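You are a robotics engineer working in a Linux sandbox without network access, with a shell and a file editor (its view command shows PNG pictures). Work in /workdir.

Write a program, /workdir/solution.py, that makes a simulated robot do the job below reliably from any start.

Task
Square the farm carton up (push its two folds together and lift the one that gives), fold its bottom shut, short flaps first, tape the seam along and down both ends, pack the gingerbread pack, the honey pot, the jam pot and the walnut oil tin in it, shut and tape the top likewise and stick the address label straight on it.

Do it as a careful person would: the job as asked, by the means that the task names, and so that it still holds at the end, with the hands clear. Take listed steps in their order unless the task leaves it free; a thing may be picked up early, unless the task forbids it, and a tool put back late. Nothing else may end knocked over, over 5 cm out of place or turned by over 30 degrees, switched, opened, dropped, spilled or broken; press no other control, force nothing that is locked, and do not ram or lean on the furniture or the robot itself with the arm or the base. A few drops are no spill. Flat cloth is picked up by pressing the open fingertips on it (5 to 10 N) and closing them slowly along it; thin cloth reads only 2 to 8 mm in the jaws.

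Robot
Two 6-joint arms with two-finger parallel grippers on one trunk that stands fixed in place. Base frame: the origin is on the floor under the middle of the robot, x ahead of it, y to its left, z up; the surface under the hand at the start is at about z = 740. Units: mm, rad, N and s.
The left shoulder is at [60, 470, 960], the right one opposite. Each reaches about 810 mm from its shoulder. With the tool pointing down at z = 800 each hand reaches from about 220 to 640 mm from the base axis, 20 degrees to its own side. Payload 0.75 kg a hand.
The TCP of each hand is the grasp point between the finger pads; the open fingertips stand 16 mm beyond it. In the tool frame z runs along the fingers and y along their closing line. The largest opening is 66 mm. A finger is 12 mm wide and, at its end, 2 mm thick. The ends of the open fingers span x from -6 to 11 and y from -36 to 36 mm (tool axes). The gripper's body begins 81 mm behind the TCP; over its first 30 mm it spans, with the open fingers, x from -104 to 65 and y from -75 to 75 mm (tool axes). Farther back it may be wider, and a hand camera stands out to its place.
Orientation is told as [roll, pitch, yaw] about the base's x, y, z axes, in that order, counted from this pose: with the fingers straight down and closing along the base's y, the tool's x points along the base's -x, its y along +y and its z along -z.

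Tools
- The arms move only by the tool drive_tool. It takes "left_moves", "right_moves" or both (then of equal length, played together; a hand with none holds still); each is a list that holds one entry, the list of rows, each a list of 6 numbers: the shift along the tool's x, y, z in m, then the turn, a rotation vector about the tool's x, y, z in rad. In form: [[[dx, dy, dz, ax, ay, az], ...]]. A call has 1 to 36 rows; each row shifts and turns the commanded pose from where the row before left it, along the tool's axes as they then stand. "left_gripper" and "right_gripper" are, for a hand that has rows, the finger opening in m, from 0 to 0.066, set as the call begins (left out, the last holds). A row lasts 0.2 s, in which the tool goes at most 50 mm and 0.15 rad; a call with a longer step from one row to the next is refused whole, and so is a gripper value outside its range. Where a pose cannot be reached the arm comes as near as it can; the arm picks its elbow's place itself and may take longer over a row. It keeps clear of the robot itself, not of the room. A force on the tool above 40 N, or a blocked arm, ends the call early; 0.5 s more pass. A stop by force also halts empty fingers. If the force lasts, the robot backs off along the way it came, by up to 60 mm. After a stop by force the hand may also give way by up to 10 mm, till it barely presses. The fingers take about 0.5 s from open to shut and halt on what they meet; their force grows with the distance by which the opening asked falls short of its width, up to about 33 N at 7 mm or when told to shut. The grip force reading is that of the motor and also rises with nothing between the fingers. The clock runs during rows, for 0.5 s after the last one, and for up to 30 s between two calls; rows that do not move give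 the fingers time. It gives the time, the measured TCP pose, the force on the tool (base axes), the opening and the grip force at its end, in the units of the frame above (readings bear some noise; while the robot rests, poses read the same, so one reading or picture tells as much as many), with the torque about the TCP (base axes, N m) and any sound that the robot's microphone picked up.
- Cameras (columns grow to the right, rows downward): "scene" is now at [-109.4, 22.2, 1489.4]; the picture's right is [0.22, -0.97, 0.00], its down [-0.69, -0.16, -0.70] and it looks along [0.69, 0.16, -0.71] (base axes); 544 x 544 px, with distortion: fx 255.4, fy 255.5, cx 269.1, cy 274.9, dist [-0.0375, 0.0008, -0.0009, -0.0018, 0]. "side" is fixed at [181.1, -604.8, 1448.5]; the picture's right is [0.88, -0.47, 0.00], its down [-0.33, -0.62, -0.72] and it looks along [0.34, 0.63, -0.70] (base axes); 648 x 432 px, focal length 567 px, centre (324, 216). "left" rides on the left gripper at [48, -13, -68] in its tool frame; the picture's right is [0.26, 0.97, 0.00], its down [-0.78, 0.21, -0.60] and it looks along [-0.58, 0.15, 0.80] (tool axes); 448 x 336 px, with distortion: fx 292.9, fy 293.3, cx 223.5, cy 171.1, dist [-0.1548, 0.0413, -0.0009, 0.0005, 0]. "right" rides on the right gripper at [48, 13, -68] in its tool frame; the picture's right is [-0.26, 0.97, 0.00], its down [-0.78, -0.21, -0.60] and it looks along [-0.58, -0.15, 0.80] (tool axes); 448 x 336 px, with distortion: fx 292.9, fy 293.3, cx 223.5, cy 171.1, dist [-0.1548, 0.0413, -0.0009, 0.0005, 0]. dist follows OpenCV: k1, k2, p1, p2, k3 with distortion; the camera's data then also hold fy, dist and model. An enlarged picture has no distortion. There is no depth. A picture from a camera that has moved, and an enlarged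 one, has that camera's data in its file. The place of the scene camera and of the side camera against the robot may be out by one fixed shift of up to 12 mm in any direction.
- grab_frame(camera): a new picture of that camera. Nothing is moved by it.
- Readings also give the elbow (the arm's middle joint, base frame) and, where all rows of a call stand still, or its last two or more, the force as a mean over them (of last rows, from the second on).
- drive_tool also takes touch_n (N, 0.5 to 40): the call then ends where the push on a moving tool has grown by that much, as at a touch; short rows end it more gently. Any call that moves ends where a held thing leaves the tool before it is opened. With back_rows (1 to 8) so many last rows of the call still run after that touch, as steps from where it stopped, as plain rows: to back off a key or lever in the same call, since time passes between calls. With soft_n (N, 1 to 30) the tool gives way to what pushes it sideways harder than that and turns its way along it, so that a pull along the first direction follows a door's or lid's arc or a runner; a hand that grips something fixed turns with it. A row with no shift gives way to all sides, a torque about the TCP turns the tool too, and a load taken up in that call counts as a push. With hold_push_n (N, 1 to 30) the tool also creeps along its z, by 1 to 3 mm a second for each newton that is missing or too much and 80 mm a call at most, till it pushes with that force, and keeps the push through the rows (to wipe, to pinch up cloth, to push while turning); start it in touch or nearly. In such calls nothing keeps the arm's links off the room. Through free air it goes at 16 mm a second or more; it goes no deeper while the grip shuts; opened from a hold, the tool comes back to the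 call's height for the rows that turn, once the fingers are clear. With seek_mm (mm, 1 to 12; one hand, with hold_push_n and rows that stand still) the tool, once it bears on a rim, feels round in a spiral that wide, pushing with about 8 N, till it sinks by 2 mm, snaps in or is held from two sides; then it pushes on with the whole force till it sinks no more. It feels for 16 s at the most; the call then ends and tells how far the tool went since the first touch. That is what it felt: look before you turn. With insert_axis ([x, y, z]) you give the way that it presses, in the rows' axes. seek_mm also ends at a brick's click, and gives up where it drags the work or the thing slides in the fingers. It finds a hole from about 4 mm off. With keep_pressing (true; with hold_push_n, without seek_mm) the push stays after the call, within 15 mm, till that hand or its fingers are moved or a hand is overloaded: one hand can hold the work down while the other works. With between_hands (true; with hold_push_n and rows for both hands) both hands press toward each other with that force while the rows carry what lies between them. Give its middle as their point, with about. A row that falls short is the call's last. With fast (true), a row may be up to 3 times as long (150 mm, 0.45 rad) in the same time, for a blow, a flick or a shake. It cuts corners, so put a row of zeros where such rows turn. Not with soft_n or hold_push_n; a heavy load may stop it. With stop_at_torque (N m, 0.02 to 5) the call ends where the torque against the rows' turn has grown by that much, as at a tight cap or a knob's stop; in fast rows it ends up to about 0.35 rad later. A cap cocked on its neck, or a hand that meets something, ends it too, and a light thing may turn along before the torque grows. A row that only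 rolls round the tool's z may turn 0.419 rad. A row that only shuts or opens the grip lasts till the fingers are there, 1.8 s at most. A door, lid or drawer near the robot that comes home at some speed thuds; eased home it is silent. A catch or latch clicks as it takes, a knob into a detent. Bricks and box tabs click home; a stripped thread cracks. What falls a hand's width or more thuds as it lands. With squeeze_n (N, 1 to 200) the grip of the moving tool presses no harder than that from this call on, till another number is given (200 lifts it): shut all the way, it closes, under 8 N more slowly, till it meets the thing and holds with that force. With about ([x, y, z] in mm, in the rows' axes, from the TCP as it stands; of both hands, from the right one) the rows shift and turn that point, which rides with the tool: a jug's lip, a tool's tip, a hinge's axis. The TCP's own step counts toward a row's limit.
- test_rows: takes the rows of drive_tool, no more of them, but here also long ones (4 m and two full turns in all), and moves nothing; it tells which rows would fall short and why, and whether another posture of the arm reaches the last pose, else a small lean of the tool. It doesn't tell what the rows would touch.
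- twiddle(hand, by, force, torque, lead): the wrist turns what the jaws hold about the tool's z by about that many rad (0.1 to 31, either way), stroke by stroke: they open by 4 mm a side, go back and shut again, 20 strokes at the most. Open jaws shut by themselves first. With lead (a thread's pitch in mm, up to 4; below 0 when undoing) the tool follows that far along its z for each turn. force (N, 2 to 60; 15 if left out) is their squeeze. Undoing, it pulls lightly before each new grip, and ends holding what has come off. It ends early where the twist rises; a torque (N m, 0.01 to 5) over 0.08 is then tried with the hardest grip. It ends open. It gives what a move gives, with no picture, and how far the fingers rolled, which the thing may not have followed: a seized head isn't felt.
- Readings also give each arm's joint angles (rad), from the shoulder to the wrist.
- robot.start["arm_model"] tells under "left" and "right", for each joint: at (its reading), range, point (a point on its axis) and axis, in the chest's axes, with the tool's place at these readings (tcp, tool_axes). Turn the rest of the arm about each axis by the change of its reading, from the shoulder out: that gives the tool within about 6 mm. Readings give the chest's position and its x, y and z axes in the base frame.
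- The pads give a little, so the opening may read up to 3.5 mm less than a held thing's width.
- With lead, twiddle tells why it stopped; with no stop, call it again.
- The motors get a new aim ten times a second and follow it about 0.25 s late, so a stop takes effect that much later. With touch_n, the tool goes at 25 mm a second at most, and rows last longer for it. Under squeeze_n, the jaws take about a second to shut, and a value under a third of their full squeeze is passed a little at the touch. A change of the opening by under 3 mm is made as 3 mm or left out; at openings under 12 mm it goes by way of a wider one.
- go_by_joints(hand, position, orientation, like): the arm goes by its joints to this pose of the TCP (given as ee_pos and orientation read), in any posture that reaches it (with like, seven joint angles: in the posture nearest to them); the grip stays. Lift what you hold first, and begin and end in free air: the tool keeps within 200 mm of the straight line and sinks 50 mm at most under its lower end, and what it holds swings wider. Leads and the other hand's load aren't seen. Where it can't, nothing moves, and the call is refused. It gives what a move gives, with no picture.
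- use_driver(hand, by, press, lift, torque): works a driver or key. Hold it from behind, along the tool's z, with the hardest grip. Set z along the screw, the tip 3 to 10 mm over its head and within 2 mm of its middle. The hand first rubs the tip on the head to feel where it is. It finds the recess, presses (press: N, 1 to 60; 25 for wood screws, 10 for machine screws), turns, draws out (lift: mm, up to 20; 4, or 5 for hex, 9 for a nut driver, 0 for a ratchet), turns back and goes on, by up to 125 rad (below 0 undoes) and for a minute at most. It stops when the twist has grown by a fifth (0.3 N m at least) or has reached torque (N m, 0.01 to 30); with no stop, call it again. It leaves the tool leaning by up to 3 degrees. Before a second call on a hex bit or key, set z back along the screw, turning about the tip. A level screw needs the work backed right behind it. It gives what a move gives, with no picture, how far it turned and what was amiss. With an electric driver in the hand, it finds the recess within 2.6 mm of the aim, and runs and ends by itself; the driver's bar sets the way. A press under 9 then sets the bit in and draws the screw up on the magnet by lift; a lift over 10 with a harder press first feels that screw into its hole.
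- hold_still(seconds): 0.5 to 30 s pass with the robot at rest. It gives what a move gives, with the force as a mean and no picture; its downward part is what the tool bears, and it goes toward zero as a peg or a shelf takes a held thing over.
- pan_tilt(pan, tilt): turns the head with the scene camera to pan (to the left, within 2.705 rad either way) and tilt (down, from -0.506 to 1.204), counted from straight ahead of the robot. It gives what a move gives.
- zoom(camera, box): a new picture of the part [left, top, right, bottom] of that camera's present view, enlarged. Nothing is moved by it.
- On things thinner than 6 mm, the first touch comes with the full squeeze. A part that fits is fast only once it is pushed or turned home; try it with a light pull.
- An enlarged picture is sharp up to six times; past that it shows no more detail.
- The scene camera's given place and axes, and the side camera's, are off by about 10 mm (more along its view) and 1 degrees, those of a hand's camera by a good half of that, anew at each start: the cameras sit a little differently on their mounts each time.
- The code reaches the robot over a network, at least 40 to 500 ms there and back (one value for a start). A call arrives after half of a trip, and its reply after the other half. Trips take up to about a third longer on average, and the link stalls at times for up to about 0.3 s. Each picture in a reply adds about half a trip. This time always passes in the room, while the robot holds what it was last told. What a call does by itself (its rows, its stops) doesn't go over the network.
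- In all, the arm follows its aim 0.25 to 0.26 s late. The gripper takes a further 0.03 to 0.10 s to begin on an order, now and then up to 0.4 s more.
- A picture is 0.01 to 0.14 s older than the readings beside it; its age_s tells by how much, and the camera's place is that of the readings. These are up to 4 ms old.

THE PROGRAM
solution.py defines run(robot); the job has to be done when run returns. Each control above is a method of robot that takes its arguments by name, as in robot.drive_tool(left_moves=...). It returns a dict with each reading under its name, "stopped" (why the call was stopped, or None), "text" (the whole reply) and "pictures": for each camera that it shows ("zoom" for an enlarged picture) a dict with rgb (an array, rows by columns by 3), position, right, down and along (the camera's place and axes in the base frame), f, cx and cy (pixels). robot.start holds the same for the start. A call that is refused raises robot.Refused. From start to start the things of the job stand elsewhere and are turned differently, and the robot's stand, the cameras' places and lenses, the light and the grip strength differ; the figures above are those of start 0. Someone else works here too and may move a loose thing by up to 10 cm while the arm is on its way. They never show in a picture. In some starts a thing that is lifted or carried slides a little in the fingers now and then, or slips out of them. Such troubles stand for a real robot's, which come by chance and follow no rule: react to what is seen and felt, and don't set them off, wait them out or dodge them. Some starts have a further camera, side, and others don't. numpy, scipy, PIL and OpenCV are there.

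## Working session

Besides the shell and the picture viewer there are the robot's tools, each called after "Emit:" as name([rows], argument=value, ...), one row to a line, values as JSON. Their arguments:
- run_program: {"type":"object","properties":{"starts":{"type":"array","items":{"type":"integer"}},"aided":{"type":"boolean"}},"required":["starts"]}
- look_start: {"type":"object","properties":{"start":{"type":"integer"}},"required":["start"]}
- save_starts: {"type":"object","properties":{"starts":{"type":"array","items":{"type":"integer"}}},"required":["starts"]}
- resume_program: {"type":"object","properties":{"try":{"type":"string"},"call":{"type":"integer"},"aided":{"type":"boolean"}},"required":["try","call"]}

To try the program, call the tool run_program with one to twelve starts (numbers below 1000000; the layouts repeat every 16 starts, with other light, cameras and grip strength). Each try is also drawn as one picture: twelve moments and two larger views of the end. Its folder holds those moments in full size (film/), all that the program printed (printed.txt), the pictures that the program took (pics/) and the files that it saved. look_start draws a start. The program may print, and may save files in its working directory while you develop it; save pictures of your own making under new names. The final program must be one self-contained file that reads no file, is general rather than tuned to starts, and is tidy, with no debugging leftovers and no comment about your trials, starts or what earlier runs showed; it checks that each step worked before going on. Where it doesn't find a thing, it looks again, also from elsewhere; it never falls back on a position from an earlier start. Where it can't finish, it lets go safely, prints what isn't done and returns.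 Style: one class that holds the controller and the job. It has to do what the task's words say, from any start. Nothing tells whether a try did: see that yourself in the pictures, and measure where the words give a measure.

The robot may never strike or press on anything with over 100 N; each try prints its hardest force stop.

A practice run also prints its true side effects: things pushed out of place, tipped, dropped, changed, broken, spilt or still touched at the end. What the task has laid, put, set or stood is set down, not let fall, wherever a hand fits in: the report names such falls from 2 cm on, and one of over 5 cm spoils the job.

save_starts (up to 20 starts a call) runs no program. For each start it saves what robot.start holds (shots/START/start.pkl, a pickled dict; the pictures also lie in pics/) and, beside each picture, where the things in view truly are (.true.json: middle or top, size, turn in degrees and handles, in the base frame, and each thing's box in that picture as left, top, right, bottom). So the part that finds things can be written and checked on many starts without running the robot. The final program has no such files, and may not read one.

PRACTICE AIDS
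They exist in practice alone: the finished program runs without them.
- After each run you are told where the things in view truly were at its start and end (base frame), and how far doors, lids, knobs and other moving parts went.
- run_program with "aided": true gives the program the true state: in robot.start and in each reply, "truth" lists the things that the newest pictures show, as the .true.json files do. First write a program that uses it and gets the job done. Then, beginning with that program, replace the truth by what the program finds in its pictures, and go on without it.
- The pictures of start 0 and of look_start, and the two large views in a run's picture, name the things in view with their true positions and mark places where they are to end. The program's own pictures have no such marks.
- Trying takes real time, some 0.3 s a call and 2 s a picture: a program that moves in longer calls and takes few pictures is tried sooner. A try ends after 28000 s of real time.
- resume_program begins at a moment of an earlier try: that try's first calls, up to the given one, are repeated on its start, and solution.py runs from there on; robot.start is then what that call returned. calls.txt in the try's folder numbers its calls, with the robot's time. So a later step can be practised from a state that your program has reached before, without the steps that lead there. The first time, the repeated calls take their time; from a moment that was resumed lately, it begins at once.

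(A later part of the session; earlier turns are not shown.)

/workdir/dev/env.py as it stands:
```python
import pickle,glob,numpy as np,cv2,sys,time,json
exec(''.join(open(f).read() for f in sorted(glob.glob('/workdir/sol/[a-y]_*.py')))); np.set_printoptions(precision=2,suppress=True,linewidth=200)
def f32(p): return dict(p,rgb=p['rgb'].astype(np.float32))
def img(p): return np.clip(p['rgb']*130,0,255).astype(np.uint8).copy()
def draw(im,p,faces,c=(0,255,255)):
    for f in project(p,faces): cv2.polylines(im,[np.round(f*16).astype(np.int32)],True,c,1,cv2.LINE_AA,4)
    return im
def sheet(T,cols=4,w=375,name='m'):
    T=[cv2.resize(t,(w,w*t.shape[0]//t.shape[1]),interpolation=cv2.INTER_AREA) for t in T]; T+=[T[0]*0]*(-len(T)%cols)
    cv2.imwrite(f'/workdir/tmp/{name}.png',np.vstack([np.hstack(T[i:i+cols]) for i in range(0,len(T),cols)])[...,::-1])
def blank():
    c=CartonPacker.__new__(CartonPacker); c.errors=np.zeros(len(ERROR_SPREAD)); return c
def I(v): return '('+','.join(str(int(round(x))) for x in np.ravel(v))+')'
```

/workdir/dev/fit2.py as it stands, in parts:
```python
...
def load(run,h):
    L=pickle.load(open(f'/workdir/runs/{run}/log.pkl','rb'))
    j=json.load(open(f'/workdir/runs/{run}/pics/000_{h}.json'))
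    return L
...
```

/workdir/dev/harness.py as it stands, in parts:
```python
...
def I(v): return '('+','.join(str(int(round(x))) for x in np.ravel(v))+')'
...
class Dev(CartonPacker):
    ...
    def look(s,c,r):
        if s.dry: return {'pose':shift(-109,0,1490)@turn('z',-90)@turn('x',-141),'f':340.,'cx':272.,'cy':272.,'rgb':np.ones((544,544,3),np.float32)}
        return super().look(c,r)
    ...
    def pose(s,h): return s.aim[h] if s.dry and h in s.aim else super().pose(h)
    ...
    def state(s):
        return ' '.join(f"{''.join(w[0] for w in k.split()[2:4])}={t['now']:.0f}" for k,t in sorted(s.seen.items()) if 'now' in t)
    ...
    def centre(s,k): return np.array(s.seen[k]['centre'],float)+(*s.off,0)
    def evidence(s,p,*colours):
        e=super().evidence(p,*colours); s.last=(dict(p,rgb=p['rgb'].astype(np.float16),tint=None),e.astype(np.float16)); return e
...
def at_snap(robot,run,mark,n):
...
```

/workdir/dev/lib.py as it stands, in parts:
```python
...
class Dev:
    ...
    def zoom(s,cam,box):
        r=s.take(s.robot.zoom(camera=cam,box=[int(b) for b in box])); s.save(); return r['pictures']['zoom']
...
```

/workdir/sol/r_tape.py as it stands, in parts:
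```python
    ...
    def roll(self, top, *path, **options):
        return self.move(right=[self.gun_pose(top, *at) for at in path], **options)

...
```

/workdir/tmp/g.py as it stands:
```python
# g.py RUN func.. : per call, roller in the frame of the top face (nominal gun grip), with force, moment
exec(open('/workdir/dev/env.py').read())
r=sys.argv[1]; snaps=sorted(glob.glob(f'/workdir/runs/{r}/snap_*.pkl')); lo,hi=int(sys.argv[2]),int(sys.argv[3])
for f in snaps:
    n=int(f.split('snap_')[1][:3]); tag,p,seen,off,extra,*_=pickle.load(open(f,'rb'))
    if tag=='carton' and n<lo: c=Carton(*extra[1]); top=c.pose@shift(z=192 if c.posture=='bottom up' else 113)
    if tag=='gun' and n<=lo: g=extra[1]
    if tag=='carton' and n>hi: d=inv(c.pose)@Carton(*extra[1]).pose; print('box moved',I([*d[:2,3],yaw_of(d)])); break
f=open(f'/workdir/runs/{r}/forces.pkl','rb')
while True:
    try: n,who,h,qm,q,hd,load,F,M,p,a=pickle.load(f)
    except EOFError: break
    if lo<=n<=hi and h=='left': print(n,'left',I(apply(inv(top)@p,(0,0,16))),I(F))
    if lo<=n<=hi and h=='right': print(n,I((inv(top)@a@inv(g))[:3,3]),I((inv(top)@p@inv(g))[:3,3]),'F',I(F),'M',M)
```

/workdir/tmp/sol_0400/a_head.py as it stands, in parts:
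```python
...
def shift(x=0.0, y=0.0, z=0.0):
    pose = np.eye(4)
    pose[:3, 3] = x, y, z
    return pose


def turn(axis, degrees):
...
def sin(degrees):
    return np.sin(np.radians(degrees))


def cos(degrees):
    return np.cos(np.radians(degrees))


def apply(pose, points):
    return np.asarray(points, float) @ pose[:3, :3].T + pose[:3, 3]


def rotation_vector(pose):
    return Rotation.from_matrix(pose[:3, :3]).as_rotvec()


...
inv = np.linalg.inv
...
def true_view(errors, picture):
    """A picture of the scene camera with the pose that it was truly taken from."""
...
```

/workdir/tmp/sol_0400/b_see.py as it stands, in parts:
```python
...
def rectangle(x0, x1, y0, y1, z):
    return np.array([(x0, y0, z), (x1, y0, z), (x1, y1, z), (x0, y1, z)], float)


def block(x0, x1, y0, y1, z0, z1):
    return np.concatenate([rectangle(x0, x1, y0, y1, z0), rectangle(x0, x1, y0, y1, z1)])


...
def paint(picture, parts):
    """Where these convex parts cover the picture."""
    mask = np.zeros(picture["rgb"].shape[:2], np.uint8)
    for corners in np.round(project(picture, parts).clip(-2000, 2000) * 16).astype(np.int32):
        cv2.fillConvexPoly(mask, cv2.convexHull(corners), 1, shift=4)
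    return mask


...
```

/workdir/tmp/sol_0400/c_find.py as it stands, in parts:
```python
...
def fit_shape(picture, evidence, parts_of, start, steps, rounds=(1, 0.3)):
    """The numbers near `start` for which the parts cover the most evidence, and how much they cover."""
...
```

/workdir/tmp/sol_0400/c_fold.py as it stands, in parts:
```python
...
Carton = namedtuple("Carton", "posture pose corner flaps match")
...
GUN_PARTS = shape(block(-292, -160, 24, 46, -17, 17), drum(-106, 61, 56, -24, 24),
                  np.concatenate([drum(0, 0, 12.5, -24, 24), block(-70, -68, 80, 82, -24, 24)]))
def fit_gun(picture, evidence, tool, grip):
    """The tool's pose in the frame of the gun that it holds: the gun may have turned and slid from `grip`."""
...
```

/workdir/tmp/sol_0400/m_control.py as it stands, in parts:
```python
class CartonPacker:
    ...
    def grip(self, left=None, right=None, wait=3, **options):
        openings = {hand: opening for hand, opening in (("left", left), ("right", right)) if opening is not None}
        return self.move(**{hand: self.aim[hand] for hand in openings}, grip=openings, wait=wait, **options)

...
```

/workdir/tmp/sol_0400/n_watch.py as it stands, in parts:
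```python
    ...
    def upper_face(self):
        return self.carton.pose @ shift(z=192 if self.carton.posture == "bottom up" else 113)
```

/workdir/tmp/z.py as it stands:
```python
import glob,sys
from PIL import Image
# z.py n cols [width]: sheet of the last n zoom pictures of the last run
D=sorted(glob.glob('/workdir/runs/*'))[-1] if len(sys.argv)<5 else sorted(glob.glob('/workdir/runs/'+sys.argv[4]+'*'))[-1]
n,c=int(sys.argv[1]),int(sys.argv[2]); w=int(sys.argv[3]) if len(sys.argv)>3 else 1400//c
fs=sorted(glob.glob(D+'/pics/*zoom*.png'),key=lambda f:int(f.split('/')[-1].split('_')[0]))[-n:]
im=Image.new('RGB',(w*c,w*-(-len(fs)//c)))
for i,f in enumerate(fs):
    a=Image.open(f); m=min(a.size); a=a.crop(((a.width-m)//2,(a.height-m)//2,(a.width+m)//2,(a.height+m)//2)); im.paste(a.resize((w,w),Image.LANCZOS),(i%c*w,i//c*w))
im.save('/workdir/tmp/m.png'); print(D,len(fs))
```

Emit:
resume_program(try="122_start38", call=420, aided=true)

```text
start 38: the program ran to its end; ended at 826 s after 64 calls; force stops 0; side effects: none; picture: runs/126_start38/film.png
truly, at the start (base frame, mm): farm carton middle [339.0, 80.0, 742.0], turned -99.0 degrees; gingerbread pack middle [251.0, 327.0, 761.0], turned -13.0 degrees; farm carton inside top [290.0, 88.0, 823.0], turned -99.0 degrees; honey pot middle [218.0, -236.0, 769.0], turned 55.0 degrees; jam pot middle [384.0, -225.0, 769.0], turned -70.0 degrees; walnut oil tin middle [313.0, 449.0, 774.0], turned -149.0 degrees; address label middle [383.0, 306.0, 815.0], turned -75.0 degrees; farm carton back wall middle [314.0, -78.0, 751.0], turned to 178.0 degrees (shut 90.0, open 0.0); farm carton back top flap middle [409.0, -93.0, 751.0], turned to 0.0 degrees (shut 90.0, open 0.0); farm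 carton back bottom flap middle [219.0, -62.0, 751.0], turned to 0.0 degrees (shut 90.0, open 0.0); farm carton front top flap middle [434.0, 65.0, 742.0], turned to 0.0 degrees (shut 90.0, open 0.0); farm carton left wall middle [344.0, 110.0, 748.0], turned to 2.0 degrees (shut 90.0, open 0.0); farm carton left top flap middle [435.0, 95.0, 748.0], turned to 0.0 degrees (shut 90.0, open 0.0); farm carton front bottom flap middle [244.0, 95.0, 742.0], turned to 0.0 degrees (shut 90.0, open 0.0); farm carton left bottom flap middle [252.0, 125.0, 748.0], turned to 0.0 degrees (shut 90.0, open 0.0); label feeder middle [415.0, 315.0, 777.0], turned -75.0 degrees
truly, at the end (base frame, mm): farm carton middle [325.0, -146.0, 876.0], turned -12.0 degrees; gingerbread pack middle [251.0, 327.0, 761.0], turned -13.0 degrees; farm carton inside top [342.0, -66.0, 926.0], turned -12.0 degrees; honey pot middle [291.0, -507.0, 769.0], turned 55.0 degrees; jam pot middle [544.0, -281.0, 769.0], turned -70.0 degrees; walnut oil tin middle [313.0, 449.0, 774.0], turned -149.0 degrees; address label middle [369.0, 338.0, 815.0], turned -93.0 degrees; label feeder middle [402.0, 336.0, 777.0], turned -93.0 degrees; red tape gun middle [409.0, -384.0, 769.0], turned 4.0 degrees; farm carton front bottom flap middle [334.0, -106.0, 932.0], turned to 89.9 degrees (shut 90.0, open 0.0)
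truly, parts that move: farm carton back wall turns from 90 (shut) to 0 (open) degrees: 178 at the start, 91.5 to 178 on the way, 92.4 at the end; farm carton back top flap turns from 90 (shut) to 0 (open) degrees: 0 at the start, -3.5 to 0.1 on the way, 0.1 at the end; farm carton back bottom flap turns from 90 (shut) to 0 (open) degrees: 0 at the start, 0 to 90.3 on the way, 89.9 at the end; farm carton front top flap turns from 90 (shut) to 0 (open) degrees: 0 at the start, 0 to 2.9 on the way, 2.8 at the end; farm carton left wall turns from 90 (shut) to 0 (open) degrees: 2 at the start, 2 to 88.5 on the way, 87.6 at the end; farm carton left top flap turns from 90 (shut) to 0 (open) degrees: 0 at the start, -0.9 to 0 on the way, -0.8 at the end; farm carton front bottom flap turns from 90 (shut) to 0 (open) degrees: 0 at the start, 0 to 90.3 on the way, 89.9 at the end; farm carton left bottom flap turns from 90 (shut) to 0 (open) degrees: 0 at the start, 0 to 90 on the way, 89.7 at the end
 gun (-181,33,-14) (0,3,0)  gun (-189,33,-11) (0,4,-1) 450 (135, -36, 88) (136,-1,-34) F (-3,-1,-3) M -0.12 
451 (120, -36, 90, -7) (109,-3,-31) F (-10,-6,-8) M -0.74 
452 (120, -36, 90, -10) (105,-3,-29) F (-8,-5,-7) M -1.02 r
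453 (120, -18, 90, -13) (95,-6,-8) F (-9,-6,-9) M -0.89 
454 (103, 1, 80) (109,3,6) F (-6,-4,-6) M -0.31 r
458 (-106, 1, 80) (-103,4,12) F (5,7,6) M 0.15 
461 (-142, -26, 25) (-142,1,-27) F (0,0,1) M 0.57 
462 (-117, -26, 25, 0) (-118,2,-26) F (-6,8,-7) M 0.31 
463 (-117, -26, 25, 3) (-113,2,-20) F (-1,1,-1) M 0.82 
464 (-117, -26, 25, 6) (-112,2,-14) F (-1,1,-1) M 0.93 
465 (-117, -26, 25, 9) (-111,3,-7) F (-2,0,-1) M 1.05 r
466 (-114, -48, 32, 10) (-101,4,-24) F (-7,10,-8) M 0.33 r
    tape NOT all there 480
lies False ['452:r', '454:r', '455:rsnap', '465:r', '466:r', '467:snap']
FAILED Failed taped 452:r 454:r 455:rsnap 465:r 466:r 467:snap end ['<lambda>', 'seal', 'once']
#482 l p(330,470,1130) e(0,0,0) r(0,0,0) F(-1,0,-6) w0.0
#482 r p(329,-470,1133) e(-1,0,3) r(0,0,0) F(2,0,-3) w50.1
     fb=90 ('(325,-146,876)', -12.0, 90)
```

```bash
cd /workdir; python3 tmp/g.py 126_start38 449 458; dev/b 6 <<'E'
@safely
def run(robot):
    d=at_snap(robot,'126_start38','folded',450); top=d.upper_face()
    def r(*p,**k):
        d.heard.clear(); d.roll(top,*p,**dict(dict(step=6,wait=1),**k)); h=[x[7:] for x in d.heard]
        if d.dry: return
        g=d.gun_grip; F,M=d.reading['right_wrist_force'],d.reading['right_moment']; d.look(apply(top,(70,0,60)),150); t=d.seen.get('red tape gun'); T=inv(top)@d.pose('right')@inv(g)
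        c=t and apply(inv(d.pose('right')@inv(g)),d.centre('red tape gun')); b=d.seen.get('farm carton')
        print(p[-1],'est',I(T[:3,3]),'F',I(F),'M',M[1],t and I(c),b and (I(b['centre']),b['tilt']),d.state(),h)
    r((135,-36,88))
    for p in ((120,-36,90,-7),(120,-36,90,-10),(120,-36,90,-13),(120,-18,90,-13),(120,-2,90,-11),(107,10,87,-5),(94,22,84),(90,22,82),(88,1,80),(96,1,80),(103,1,80),(88,1,80),(70,1,80),(50,1,80),(20,1,80),(-15,1,80)): r(p)
E
```

```text
box moved (2,0,0)
449 (135,0,20) (133,0,20) F (-10,-7,-8) M [-0.04, 0.35, 0.26]
450 (135,0,-36) (136,-1,-34) F (-3,-1,-3) M [0.04, -0.12, -0.18]
451 (97,0,-31) (109,-3,-31) F (-10,-6,-8) M [-0.1, -0.74, -0.24]
452 (88,0,-27) (105,-3,-29) F (-8,-5,-7) M [-0.15, -1.02, -0.24]
453 (78,0,-6) (95,-6,-8) F (-9,-6,-9) M [0.1, -0.89, -0.15]
454 (103,0,1) (109,3,6) F (-6,-4,-6) M [0.22, -0.31, -0.22]
455 (-15,0,1) (-11,4,14) F (7,6,5) M [-0.21, 0.13, 0.18]
456 left (-85,-1,34) (-2,7,-7)
457 left (-40,48,4) (0,-2,17)
458 (-106,0,1) (-103,4,12) F (5,7,6) M [-0.27, 0.15, 0.1]
dry ok
```

Emit:
resume_program(try="126_start38", call=450, aided=true)

```text
start 38: the program ran to its end; ended at 782 s after 34 calls; force stops 0; side effects: fp carton back bottom is still touched; fp gun is still touched; picture: runs/127_start38/film.png
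truly, at the start (base frame, mm): farm carton middle [339.0, 80.0, 742.0], turned -99.0 degrees; gingerbread pack middle [251.0, 327.0, 761.0], turned -13.0 degrees; farm carton inside top [290.0, 88.0, 823.0], turned -99.0 degrees; honey pot middle [218.0, -236.0, 769.0], turned 55.0 degrees; jam pot middle [384.0, -225.0, 769.0], turned -70.0 degrees; walnut oil tin middle [313.0, 449.0, 774.0], turned -149.0 degrees; address label middle [383.0, 306.0, 815.0], turned -75.0 degrees; farm carton back wall middle [314.0, -78.0, 751.0], turned to 178.0 degrees (shut 90.0, open 0.0); farm carton back top flap middle [409.0, -93.0, 751.0], turned to 0.0 degrees (shut 90.0, open 0.0); farm carton back bottom flap middle [219.0, -62.0, 751.0], turned to 0.0 degrees (shut 90.0, open 0.0); farm carton front top flap middle [434.0, 65.0, 742.0], turned to 0.0 degrees (shut 90.0, open 0.0); farm carton left wall middle [344.0, 110.0, 748.0], turned to 2.0 degrees (shut 90.0, open 0.0); farm carton left top flap middle [435.0, 95.0, 748.0], turned to 0.0 degrees (shut 90.0, open 0.0); farm carton front bottom flap middle [244.0, 95.0, 742.0], turned to 0.0 degrees (shut 90.0, open 0.0); farm carton left bottom flap middle [252.0, 125.0, 748.0], turned to 0.0 degrees (shut 90.0, open 0.0); label feeder middle [415.0, 315.0, 777.0], turned -75.0 degrees
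truly, at the end (base frame, mm): farm carton middle [324.0, -147.0, 876.0], turned -12.0 degrees; gingerbread pack middle [251.0, 327.0, 761.0], turned -13.0 degrees; honey pot middle [291.0, -507.0, 769.0], turned 55.0 degrees; jam pot middle [544.0, -281.0, 769.0], turned -70.0 degrees; walnut oil tin middle [313.0, 449.0, 774.0], turned -149.0 degrees; address label middle [369.0, 338.0, 815.0], turned -93.0 degrees; farm carton left bottom flap middle [274.0, -55.0, 928.0], turned to 90.0 degrees (shut 90.0, open 0.0); red tape gun middle [362.0, -73.0, 1096.0], turned -27.0 degrees; farm carton left wall middle [235.0, -44.0, 876.0], turned to 87.6 degrees (shut 90.0, open 0.0); farm carton front bottom flap middle [332.0, -108.0, 932.0], turned to 90.3 degrees (shut 90.0, open 0.0); farm carton back bottom flap middle [356.0, -29.0, 932.0], turned to 90.3 degrees (shut 90.0, open 0.0); farm carton back wall middle [365.0, 11.0, 876.0], turned to 92.4 degrees (shut 90.0, open 0.0); farm carton right bottom flap middle [414.0, -82.0, 928.0], turned to 90.0 degrees (shut 90.0, open 0.0); farm carton left top flap middle [234.0, -44.0, 784.0], turned to -0.8 degrees (shut 90.0, open 0.0); farm carton back top flap middle [365.0, 12.0, 780.0], turned to -1.4 degrees (shut 90.0, open 0.0); farm carton right wall middle [454.0, -92.0, 876.0], turned to 87.6 degrees (shut 90.0, open 0.0)
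truly, parts that move: farm carton back wall turns from 90 (shut) to 0 (open) degrees: 178 at the start, 91.5 to 178 on the way, 92.4 at the end; farm carton back top flap turns from 90 (shut) to 0 (open) degrees: 0 at the start, -1.4 to 0.1 on the way, -1.4 at the end; farm carton back bottom flap turns from 90 (shut) to 0 (open) degrees: 0 at the start, 0 to 90.3 on the way, 90.3 at the end; farm carton front top flap turns from 90 (shut) to 0 (open) degrees: 0 at the start, 0 to 2.9 on the way, 2.8 at the end; farm carton left wall turns from 90 (shut) to 0 (open) degrees: 2 at the start, 2 to 88.5 on the way, 87.6 at the end; farm carton left top flap turns from 90 (shut) to 0 (open) degrees: 0 at the start, -0.9 to 0 on the way, -0.8 at the end; farm carton front bottom flap turns from 90 (shut) to 0 (open) degrees: 0 at the start, 0 to 90.3 on the way, 90.3 at the end; farm carton left bottom flap turns from 90 (shut) to 0 (open) degrees: 0 at the start, 0 to 90 on the way, 90 at the end
(135, -36, 88) est (134,-1,-37) F (-4,-1,-2) M -0.09 (-139,52,0) ('(324,-147,876)', 90) bb=90 bw=92 fb=90 ft=3 lb=90 lt=-1 lw=88 rb=90 []
(120, -36, 90, -7) est (108,-2,-30) F (-9,-5,-8) M -0.76 (-141,58,-1) ('(324,-147,876)', 90) bb=90 bw=92 fb=90 ft=3 lb=90 lt=-1 lw=88 rb=90 []
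(120, -36, 90, -10) est (105,-3,-29) F (-6,-5,-6) M -1.0 (-141,58,-1) ('(324,-147,876)', 90) bb=90 bw=92 fb=90 ft=3 lb=90 lt=-1 lw=88 rb=90 ['rip']
(120, -36, 90, -13) est (98,-3,-26) F (-6,-5,-7) M -1.15 (-142,60,0) ('(324,-147,876)', 90) bb=90 bw=92 fb=90 ft=3 lb=90 lt=-1 lw=88 rb=90 []
(120, -18, 90, -13) est (94,-4,-7) F (-11,-6,-9) M -0.8 (-143,62,0) ('(324,-147,876)', 90) bb=90 bw=92 fb=89 ft=3 lb=90 lt=-1 lw=88 rb=90 []
(120, -2, 90, -11) est (95,-4,7) F (4,0,-10) M -0.53 (-143,61,0) ('(324,-147,876)', 90) bb=90 bw=92 fb=89 ft=3 lb=90 lt=-1 lw=88 rb=90 []
(107, 10, 87, -5) est (96,-1,13) F (13,6,0) M -0.12 (-143,59,0) ('(324,-147,876)', 90) bb=90 bw=92 fb=89 ft=3 lb=90 lt=-1 lw=88 rb=90 []
(94, 22, 84) est (92,0,22) F (12,7,1) M 0.42 (-140,57,0) ('(324,-147,876)', 90) bb=90 bw=92 fb=89 ft=3 lb=90 lt=-1 lw=88 rb=90 []
(90, 22, 82) est (90,1,21) F (12,8,0) M 0.35 (-140,57,0) ('(324,-147,876)', 90) bb=90 bw=92 fb=89 ft=3 lb=90 lt=-1 lw=88 rb=90 []
(88, 1, 80) est (88,5,16) F (10,5,4) M 0.2 (-139,56,1) ('(324,-147,876)', 90) bb=90 bw=92 fb=90 ft=3 lb=90 lt=-1 lw=88 rb=90 ['rip']
(96, 1, 80) est (93,8,15) F (-9,-4,0) M 0.03 (-140,57,2) ('(324,-147,876)', 90) bb=90 bw=92 fb=90 ft=3 lb=90 lt=-1 lw=88 rb=90 []
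(103, 1, 80) est (109,2,7) F (-1,-2,-1) M -0.06 (-140,55,2) ('(324,-147,876)', 90) bb=90 bw=92 fb=90 ft=3 lb=90 lt=-1 lw=88 rb=90 []
(88, 1, 80) est (100,-2,7) F (13,5,0) M -0.21 (-142,57,2) ('(324,-147,876)', 90) bb=90 bw=92 fb=90 ft=3 lb=90 lt=-1 lw=88 rb=90 []
(70, 1, 80) est (88,-2,10) F (14,4,2) M -0.53 (-140,60,2) ('(324,-147,876)', 90) bb=90 bw=92 fb=90 ft=3 lb=90 lt=-1 lw=88 rb=90 []
(50, 1, 80) est (54,3,14) F (9,6,5) M 0.11 (-142,58,2) ('(324,-147,876)', 90) bb=90 bw=92 fb=90 ft=3 lb=90 lt=-1 lw=88 rb=90 []
(20, 1, 80) est (24,4,14) F (8,5,5) M 0.12 (-142,58,3) ('(324,-147,876)', 90) bb=90 bw=92 fb=90 ft=3 lb=90 lt=-1 lw=88 rb=90 []
(-15, 1, 80) est (-10,4,14) F (8,6,5) M 0.12 (-141,58,2) ('(324,-147,876)', 90) bb=90 bw=92 fb=90 ft=3 lb=90 lt=-1 lw=88 rb=90 ['snap']
```

```bash
cd /workdir; python3 tmp/z.py 10 5 300
```

```text
/workdir/runs/127_start38 10
```

View /workdir/tmp/m.png

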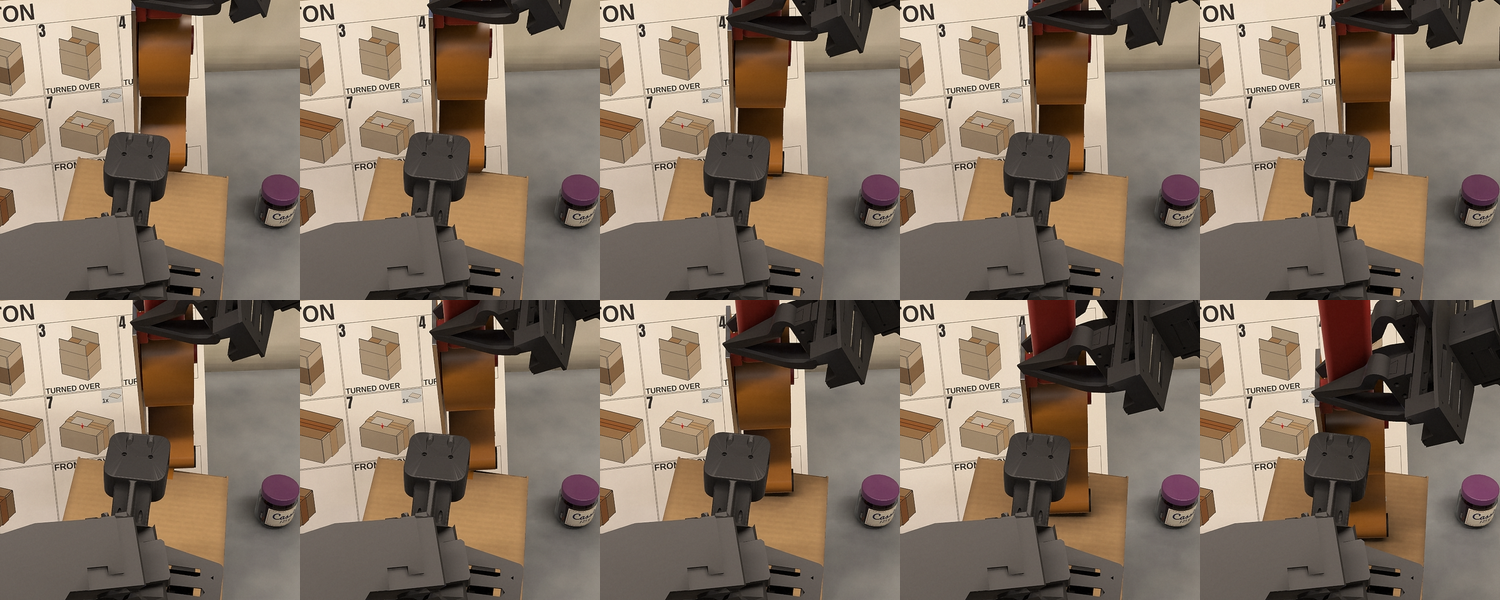

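```bash
cd /workdir; cat dev/env.py; grep -n "def look" -A16 sol/n_calibrate.py sol/o_clear.py | head -60; cat runs/127_start38/pics/$(ls runs/127_start38/pics | grep zoom.json | tail -1); ls runs/127_start38/pics | grep zoom.png | tr '\n' ' '; sed -n 1,60p sol/b_see.py
```

```text
import pickle,glob,numpy as np,cv2,sys,time,json
exec(''.join(open(f).read() for f in sorted(glob.glob('/workdir/sol/[a-y]_*.py')))); np.set_printoptions(precision=2,suppress=True,linewidth=200)
def f32(p): return dict(p,rgb=p['rgb'].astype(np.float32))
def img(p): return np.clip(p['rgb']*130,0,255).astype(np.uint8).copy()
def draw(im,p,faces,c=(0,255,255)):
    for f in project(p,faces): cv2.polylines(im,[np.round(f*16).astype(np.int32)],True,c,1,cv2.LINE_AA,4)
    return im
def sheet(T,cols=4,w=375,name='m'):
    T=[cv2.resize(t,(w,w*t.shape[0]//t.shape[1]),interpolation=cv2.INTER_AREA) for t in T]; T+=[T[0]*0]*(-len(T)%cols)
    cv2.imwrite(f'/workdir/tmp/{name}.png',np.vstack([np.hstack(T[i:i+cols]) for i in range(0,len(T),cols)])[...,::-1])
def blank():
    c=CartonPacker.__new__(CartonPacker); c.errors=np.zeros(len(ERROR_SPREAD)); return c
def I(v): return '('+','.join(str(int(round(x))) for x in np.ravel(v))+')'
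sol/n_calibrate.py:4:    def look(self, centre, radius):
sol/n_calibrate.py-5-        """An enlarged picture of the scene camera round a point, its colours relative to the table's grey."""
sol/n_calibrate.py-6-        view = true_view(self.errors, self.scene)
sol/n_calibrate.py-7-        size = view["rgb"].shape[1::-1]
sol/n_calibrate.py-8-        half = min(int(radius * view["f"] / apply(inv(view["pose"]), centre)[2]), min(size) // 2)
sol/n_calibrate.py-9-        u, v = np.clip(project(view, centre), half, np.subtract(size, half)).astype(int).tolist()
sol/n_calibrate.py-10-        picture = self.call("zoom", camera="scene", box=[u - half, v - half, u + half, v + half])["pictures"]["zoom"]
sol/n_calibrate.py-11-        colours = cv2.GaussianBlur(picture["rgb"].astype(np.float32), (0, 0), 0.7) / self.grey
sol/n_calibrate.py-12-        return true_view(self.errors, dict(picture, rgb=colours))
sol/n_calibrate.py-13-
sol/n_calibrate.py:14:    def look_from_hand(self, hand, y):
sol/n_calibrate.py-15-        """The same from a hand's camera, held high over the table at `y`."""
sol/n_calibrate.py-16-        self.swing(hand, place(320, y, 1110) @ turn("y", 14) @ DOWN, USUAL_POSTURE)
sol/n_calibrate.py-17-        self.grip(**{hand: 66})
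sol/n_calibrate.py-18-        height, width = self.robot.start["pictures"][hand]["rgb"].shape[:2]
sol/n_calibrate.py-19-        picture = self.call("zoom", camera=hand, box=[0, 0, width, height])["pictures"]["zoom"]
sol/n_calibrate.py-20-        correction = self.pose(hand) @ inv(arm_frames(hand, self.measured_joints(hand))[1])
sol/n_calibrate.py-21-        picture = dict(picture, pose=correction @ true_view(np.zeros_like(self.errors), picture)["pose"],
sol/n_calibrate.py-22-                       rgb=cv2.GaussianBlur(picture["rgb"].astype(np.float32), (0, 0), 0.7))
sol/n_calibrate.py-23-        self.park(hand)
sol/n_calibrate.py-24-        return dict(picture, rgb=picture["rgb"] / table_grey(picture))
sol/n_calibrate.py-25-
sol/n_calibrate.py-26-    def aim_head(self):
sol/n_calibrate.py-27-        """Turns the head to the table, where it stays."""
sol/n_calibrate.py-28-        self.call("pan_tilt", pan=-0.05, tilt=0.9)
sol/n_calibrate.py-29-        self.park(*SIDE)
sol/n_calibrate.py-30-        self.scene = self.call("grab_frame", camera="scene")["pictures"]["scene"]
--
sol/o_clear.py:10:    def look_closely(self, name, pose):
sol/o_clear.py-11-        parts = apply(pose, LOOKS[name][1]).reshape(-1, 3)
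sol/o_clear.py-12-        picture = self.look((parts.min(0) + parts.max(0)) / 2, 70 + 0.7 * np.ptp(parts, axis=0).max())
sol/o_clear.py-13-        return find_thing(picture, name, pose)
sol/o_clear.py-14-
sol/o_clear.py-15-    def find(self, name, overview=None):
sol/o_clear.py-16-        """Where a thing is now. It is looked for where it last was, then all over the table."""
sol/o_clear.py-17-        def sightings():
sol/o_clear.py-18-            if name in self.things:
sol/o_clear.py-19-                yield self.look_closely(name, self.things[name])
sol/o_clear.py-20-            for picture in itertools.chain([overview] if overview else [], self.views()):
sol/o_clear.py-21-                pose, match = find_thing(picture, name)
sol/o_clear.py-22-                if match > 0.5:
sol/o_clear.py-23-                    yield self.look_closely(name, pose)
sol/o_clear.py-24-                if match > 0.8:
sol/o_clear.py-25-                    yield pose, match
sol/o_clear.py-26-
{"position": [-115.0, -4.6, 1478.7], "right": [-0.0507, -0.9987, 0.0], "down": [-0.7826, 0.0397, -0.6213], "along": [0.6205, -0.0315, -0.7836], "f": 1306.3, "cx": 161.7, "cy": 473.2, "age_s": 0.054}506_zoom.png 508_zoom.png 510_zoom.png 512_zoom.png 514_zoom.png 516_zoom.png 518_zoom.png 520_zoom.png 522_zoom.png 525_zoom.png 527_zoom.png 529_zoom.png 531_zoom.png 533_zoom.png 535_zoom.png 537_zoom.png 539_zoom.png 

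def project(picture, points):
    local = (np.asarray(points, float) - picture["pose"][:3, 3]) @ picture["pose"][:3, :3]
    return local[..., :2] / local[..., 2:] * picture["f"] + (picture["cx"], picture["cy"])


def on_level(picture, pixels, z):
    """Where the rays through these pixels meet the height z."""
    flat = (np.asarray(pixels, float) - (picture["cx"], picture["cy"])) / picture["f"]
    rays = np.concatenate([flat, np.ones_like(flat[..., :1])], -1) @ picture["pose"][:3, :3].T
    eye = picture["pose"][:3, 3]
    return eye + rays * (z - eye[2]) / rays[..., 2:]


def sample(image, pixels):
    pixels = np.asarray(pixels, np.float32)
    flat = pixels.reshape(len(pixels), -1, 2)
    return cv2.remap(image, flat, None, cv2.INTER_LINEAR, borderValue=np.nan).reshape(pixels.shape[:-1])


def table_grey(picture):
    """The commonest colour of the table, but for what the robot's dark parts hide."""
    grid = [(x, y, TABLE) for x in range(260, 640, 8) for y in range(-480, 481, 8)]
    colours = np.log([sample(channel, project(picture, grid)) + 1 for channel in cv2.split(picture["rgb"])]).T
    colours = colours[np.isfinite(colours).all(1)]
    colours = colours[colours.mean(1) > np.percentile(colours.mean(1), 70) - 0.6]
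    tints = colours - colours.mean(1, keepdims=True)
    alike = [np.linalg.norm(tints - tint, axis=1) < 0.05 for tint in tints[::23]]
    return np.exp(np.median(colours[max(alike, key=np.sum)], axis=0))


def prism(lower, upper):
    """The side faces between two rings of points."""
    lower, upper = np.asarray(lower, float), np.asarray(upper, float)
    return np.stack([lower, np.roll(lower, -1, 0), np.roll(upper, -1, 0), upper], 1)


def rectangle(x0, x1, y0, y1, z):
    return np.array([(x0, y0, z), (x1, y0, z), (x1, y1, z), (x0, y1, z)], float)


def block(x0, x1, y0, y1, z0, z1):
    return np.concatenate([rectangle(x0, x1, y0, y1, z0), rectangle(x0, x1, y0, y1, z1)])


def drum(x, y, radius, z0, z1):
    return np.array([(x + radius * cos(a), y + radius * sin(a), z) for z in (z0, z1) for a in range(0, 360, 20)])


def shape(*parts):
    """Convex parts, each given by its corners, as one array."""
    return np.array([np.resize(part, (max(map(len, parts)), 3)) for part in parts])


def paint(picture, parts):
    """Where these convex parts cover the picture."""
    mask = np.zeros(picture["rgb"].shape[:2], np.uint8)
    for corners in np.round(project(picture, parts).clip(-2000, 2000) * 16).astype(np.int32):
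        cv2.fillConvexPoly(mask, cv2.convexHull(corners), 1, shift=4)
```

```bash
cd /workdir; cat > tmp/ov.py <<'E'
exec(open('/workdir/dev/env.py').read())
st=pickle.loads(pickle.load(open('/workdir/runs/126_start38/marks.pkl','rb'))['folded'][1]); err=st['errors']
for f in sorted(glob.glob('/workdir/runs/126_start38/snap_*.pkl')):
    n=int(f.split('snap_')[1][:3]); tag,p,seen,off,extra,*_=pickle.load(open(f,'rb'))
    if n<450 and tag=='carton': c=Carton(*extra[1]); top=c.pose@shift(z=192)
    if n<450 and tag=='gun': g=extra[1]
print(c, off)
P=[]; f=open('/workdir/runs/127_start38/forces.pkl','rb')
while True:
    try: P.append(pickle.load(f)[-2])
    except EOFError: break
fs=sorted(glob.glob('/workdir/runs/127_start38/pics/*zoom.png')); T=[]
for i in (8,9,12,14,15,16):
    j=json.load(open(fs[i][:-3]+'json')); im=cv2.imread(fs[i])[...,::-1].copy(); p=true_view(err,{k:np.array(v) for k,v in j.items()})
    draw(im,p,apply(top,[rectangle(-110,110,-82,82,0),rectangle(-110,110,-24,24,0),rectangle(-110,110,0,0,0)]))
    G=P[i]@inv(g); draw(im,p,apply(G,[[(12.5*cos(a),12.5*sin(a),z) for a in range(0,360,20)] for z in (-24,24)]),(0,255,0)); draw(im,p,apply(G,[[(-106+56*cos(a),61+56*sin(a),z) for a in range(0,360,20)] for z in (-24,24)]),(0,255,0))
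    T.append(cv2.resize(im[60:500,130:430],None,fx=1.6,fy=1.6))
sheet(T,3,480)
E
python3 tmp/ov.py
```

```text
Carton(posture='bottom up', pose=array([[  0.98,   0.21,   0.  , 350.79],
       [ -0.21,   0.98,   0.  , -66.45],
       [  0.  ,   0.  ,   1.  , 740.  ],
       [  0.  ,   0.  ,   0.  ,   1.  ]]), corner=89, flaps=(90, 90, 90, 90), match=np.float64(0.9952206137009074)) [ 6.86 -0.15]
```

View /workdir/tmp/m.png

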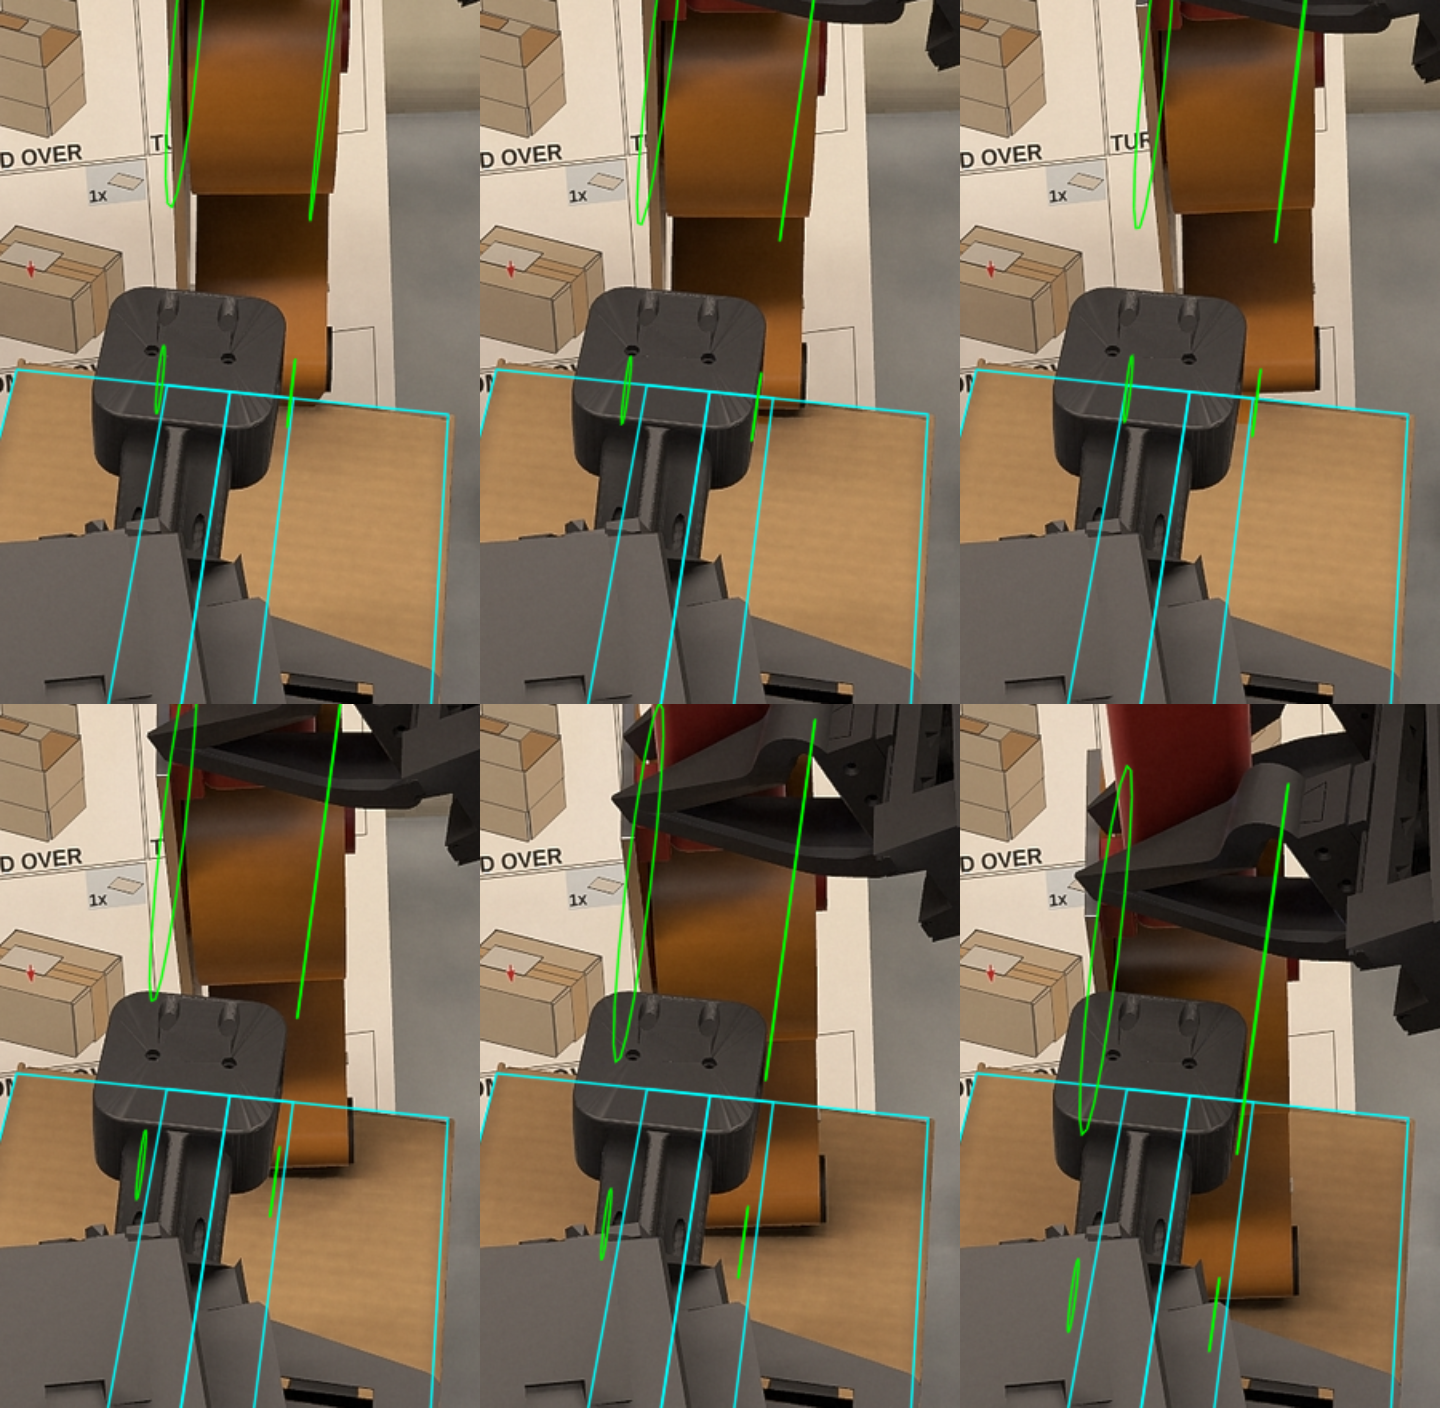

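```bash
cd /workdir
cat > tmp/ov2.py <<'E'
exec(open('/workdir/tmp/ov.py').read().split("fs=sorted")[0].replace("print(c, off)",""))
d=blank(); d.__dict__.update(st); d.carton=c
Q=[]; f=open('/workdir/runs/127_start38/forces.pkl','rb')
while True:
    try: Q.append(pickle.load(f)[3])
    except EOFError: break
f=open('/workdir/runs/126_start38/forces.pkl','rb')
while True:
    try: r=pickle.load(f)
    except EOFError: break
    if r[2]=='left' and r[0]<450: ql=r[3]
fs=sorted(glob.glob('/workdir/runs/127_start38/pics/*zoom.png')); T=[]; d.things.pop('tape gun',None)
for i in range(17):
    j=json.load(open(fs[i][:-3]+'json')); im=cv2.imread(fs[i])[...,::-1].copy(); p=true_view(err,{k:np.array(v) for k,v in j.items()}); p['rgb']=cv2.GaussianBlur(im.astype(np.float32),(0,0),0.7)/d.grey
    d.measured_joints=lambda h:ql if h=='left' else Q[i]
    e=d.evidence(p,'red','tape'); out=[]
    for mask in (0,1):
        if mask: e=e*(paint(p,apply(top,[block(-110,110,-28,28,0,0)]))==0)
        g2,m=fit_gun(p,e,P[i],g); out+=[I((inv(top)@P[i]@inv(g2))[:3,3]),I(np.degrees(rotation_vector(g2@inv(g)))),I(g2[:3,3]),'%.2f'%m]
    print(i,I((inv(top)@P[i]@inv(g))[:3,3]),*out)
    if i in (8,9,12,14,15,16):
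        G=P[i]@inv(g2); im[e>0.3]=im[e>0.3]//2+(120,0,120); draw(im,p,apply(G,[[(12.5*cos(a),12.5*sin(a),z) for a in range(0,360,20)] for z in (-24,24)]),(0,255,0)); draw(im,p,apply(G,[[(-106+56*cos(a),61+56*sin(a),z) for a in range(0,360,20)] for z in (-24,24)]),(0,255,0))
        T.append(im[0:500,130:430])
sheet(T,6,240)
E
python3 tmp/ov2.py
```

```text
0 (134,-1,-37) (136,1,-47) (0,-1,0) (-198,33,-11) 0.30 (135,1,-45) (0,0,0) (-197,33,-11) 0.31
1 (108,-2,-30) (181,-1,-62) (0,-1,-20) (-216,33,-11) 0.33 (162,-1,-60) (0,0,-15) (-213,33,-11) 0.32
2 (105,-3,-29) (196,-1,-71) (0,-1,-24) (-225,33,-12) 0.33 (178,-2,-66) (0,0,-20) (-218,33,-11) 0.32
3 (98,-3,-26) (171,-6,3) (0,1,-26) (-149,33,-12) 0.37 (114,-7,-21) (0,1,-5) (-179,33,-12) 0.27
4 (94,-4,-7) (171,-10,21) (-1,3,-27) (-149,33,-8) 0.43 (186,-10,9) (-1,3,-30) (-163,33,-8) 0.43
5 (95,-4,7) (111,-14,15) (0,4,-5) (-177,33,-8) 0.34 (113,-14,13) (0,4,-5) (-178,33,-8) 0.34
6 (96,-1,13) (107,-11,19) (0,4,-3) (-181,33,-9) 0.31 (110,-11,17) (0,4,-4) (-183,33,-9) 0.31
7 (92,0,22) (100,-9,24) (0,3,-2) (-187,33,-9) 0.31 (101,-9,25) (0,3,-3) (-186,33,-9) 0.31
8 (90,1,21) (97,-8,25) (0,3,-2) (-186,33,-9) 0.31 (99,-8,24) (0,3,-3) (-186,33,-9) 0.31
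9 (88,5,16) (102,-7,19) (0,5,-4) (-187,33,-7) 0.28 (102,-7,19) (0,5,-5) (-188,33,-7) 0.28
10 (93,8,15) (108,-7,17) (0,5,-5) (-189,33,-8) 0.28 (111,-7,15) (0,5,-5) (-191,33,-8) 0.28
11 (109,2,7) (124,-13,9) (0,6,-4) (-190,33,-7) 0.30 (127,-14,6) (0,6,-5) (-192,33,-7) 0.30
12 (100,-2,7) (116,-16,14) (0,5,-5) (-185,33,-9) 0.35 (117,-17,14) (0,5,-6) (-186,33,-9) 0.35
13 (88,-2,10) (107,-18,21) (0,4,-7) (-182,33,-12) 0.38 (107,-18,21) (0,4,-7) (-182,33,-12) 0.38
14 (54,3,14) (70,-15,23) (0,5,-6) (-182,33,-12) 0.33 (72,-15,22) (0,5,-6) (-183,33,-12) 0.32
15 (24,4,14) (41,-15,21) (0,5,-6) (-184,33,-12) 0.29 (40,-14,22) (0,5,-6) (-183,33,-12) 0.26
16 (-10,4,14) (9,-16,20) (0,5,-6) (-186,33,-12) 0.25 (4,-16,22) (0,5,-5) (-184,33,-12) 0.21
```

View /workdir/tmp/m.png

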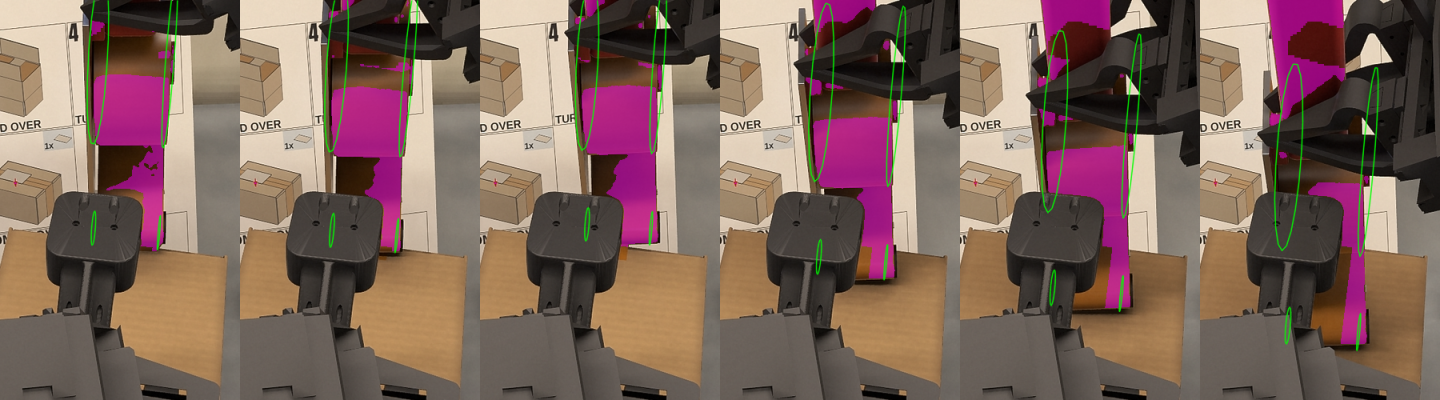

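```bash
cd /workdir; cat > tmp/ov3.py <<'E'
src=open('/workdir/tmp/ov2.py').read(); exec(src.split("for i in range(17)")[0])
def fit2(picture,evidence,tool,grip,mode):
    def moved(n):
        h=shift(*grip[:3,3])
        if mode==0: return h@turn('y',n[0])@turn('z',n[1])@inv(h)@grip
        if mode==1: return grip@turn('y',n[0])@turn('z',-n[1])
        if mode==2: return grip@turn('y',n[0])@turn('z',-n[1])@turn('x',n[2])
    parts=lambda n:apply(tool@inv(moved(n)),GUN_PARTS); k=2+(mode==2)
    n,cov=fit_shape(picture,evidence,parts,np.zeros(k),np.array([4,4,4][:k]),(1,0.5,0.15))
    return moved(n),n,evidence[paint(picture,parts(n))>0].sum()
for i in (0,5,7,8,9,11,13,14,15,16):
    j=json.load(open(fs[i][:-3]+'json')); im=cv2.imread(fs[i])[...,::-1].copy(); p=true_view(err,{k:np.array(v) for k,v in j.items()}); p['rgb']=cv2.GaussianBlur(im.astype(np.float32),(0,0),0.7)/d.grey
    d.measured_joints=lambda h:ql if h=='left' else Q[i]
    e=d.evidence(p,'red','tape'); out=[]
    for mode in (0,1,2):
        g2,n,sc=fit2(p,e,P[i],g,mode); out+=[I((inv(top)@P[i]@inv(g2))[:3,3]),I(n),'%.0f |'%sc]
    print(i,I((inv(top)@P[i]@inv(g))[:3,3]),*out)
E
python3 tmp/ov3.py; grep -n "def fit_shape" -A22 sol/*.py | cut -d- -f3-
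```

```text
0 (134,-1,-37) (123,1,-35) (0,3) 8449 | (131,2,-36) (-1,1) 8443 | (126,1,-35) (-1,2,-2) 8455 |
5 (95,-4,7) (129,-12,-1) (2,-11) 9517 | (128,-16,-1) (3,-11) 9969 | (127,-16,-1) (3,-11,0) 9975 |
7 (92,0,22) (102,-8,22) (2,-3) 9023 | (103,-10,22) (3,-4) 9228 | (102,-12,22) (3,-5,-3) 9308 |
8 (90,1,21) (101,-7,22) (2,-3) 9333 | (102,-9,22) (3,-4) 9625 | (99,-11,22) (3,-5,-3) 9772 |
9 (88,5,16) (104,-6,18) (3,-5) 8749 | (104,-8,18) (4,-6) 9231 | (102,-9,18) (4,-7,-4) 9392 |
11 (109,2,7) (123,-13,9) (4,-4) 8899 | (125,-15,9) (5,-5) 9384 | (122,-17,9) (5,-6,-4) 9625 |
13 (88,-2,10) (114,-18,15) (5,-8) 11505 | (114,-21,16) (5,-9) 12178 | (112,-23,16) (6,-9,-2) 12276 |
14 (54,3,14) (76,-16,17) (6,-7) 11916 | (76,-19,18) (6,-7) 12673 | (75,-21,18) (7,-9,-4) 13017 |
15 (24,4,14) (46,-14,17) (6,-7) 11397 | (46,-18,18) (6,-7) 12172 | (44,-20,18) (7,-10,-7) 12692 |
16 (-10,4,14) (5,-15,16) (6,-5) 11592 | (11,-18,18) (6,-7) 12331 | (10,-20,18) (7,-9,-5) 12971 |
sol/c_find.py:55:def fit_shape(picture, evidence, parts_of, start, steps, rounds=(1, 0.3)):
    """The numbers near `start` for which the parts cover the most evidence, and how much they cover."""
    def loss(scaled):
        mask = paint(picture, parts_of(scaled * steps))
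        return -cv2.mean(evidence, mask)[0] * cv2.countNonZero(mask)

    scaled = np.divide(start, steps)
    for size in rounds:
        simplex = np.vstack([scaled, scaled + size * np.eye(len(steps))])
        best = minimize(loss, scaled, method="Nelder-Mead",
                        options={"initial_simplex": simplex, "xatol": size / 25, "fatol": np.inf})
        scaled = best.x
    return scaled * steps, -best.fun


def agreement(picture, own, parts):
    """How well the parts and the coloured patches that they touch match, from 0 to 1; dark pixels may hide them."""
    mask = paint(picture, parts) > 0
    patches = cv2.connectedComponents(np.uint8(own))[1]
    counts = np.bincount(patches[mask & own], minlength=patches.max() + 1)
    touched = (counts > 0.1 * counts.sum())[patches]
    hidden = mask & ~own & coloured(picture, "dark")
    return (mask & own).sum() / max(1, ((mask | touched) & ~hidden).sum() + 0.25 * hidden.sum())
```

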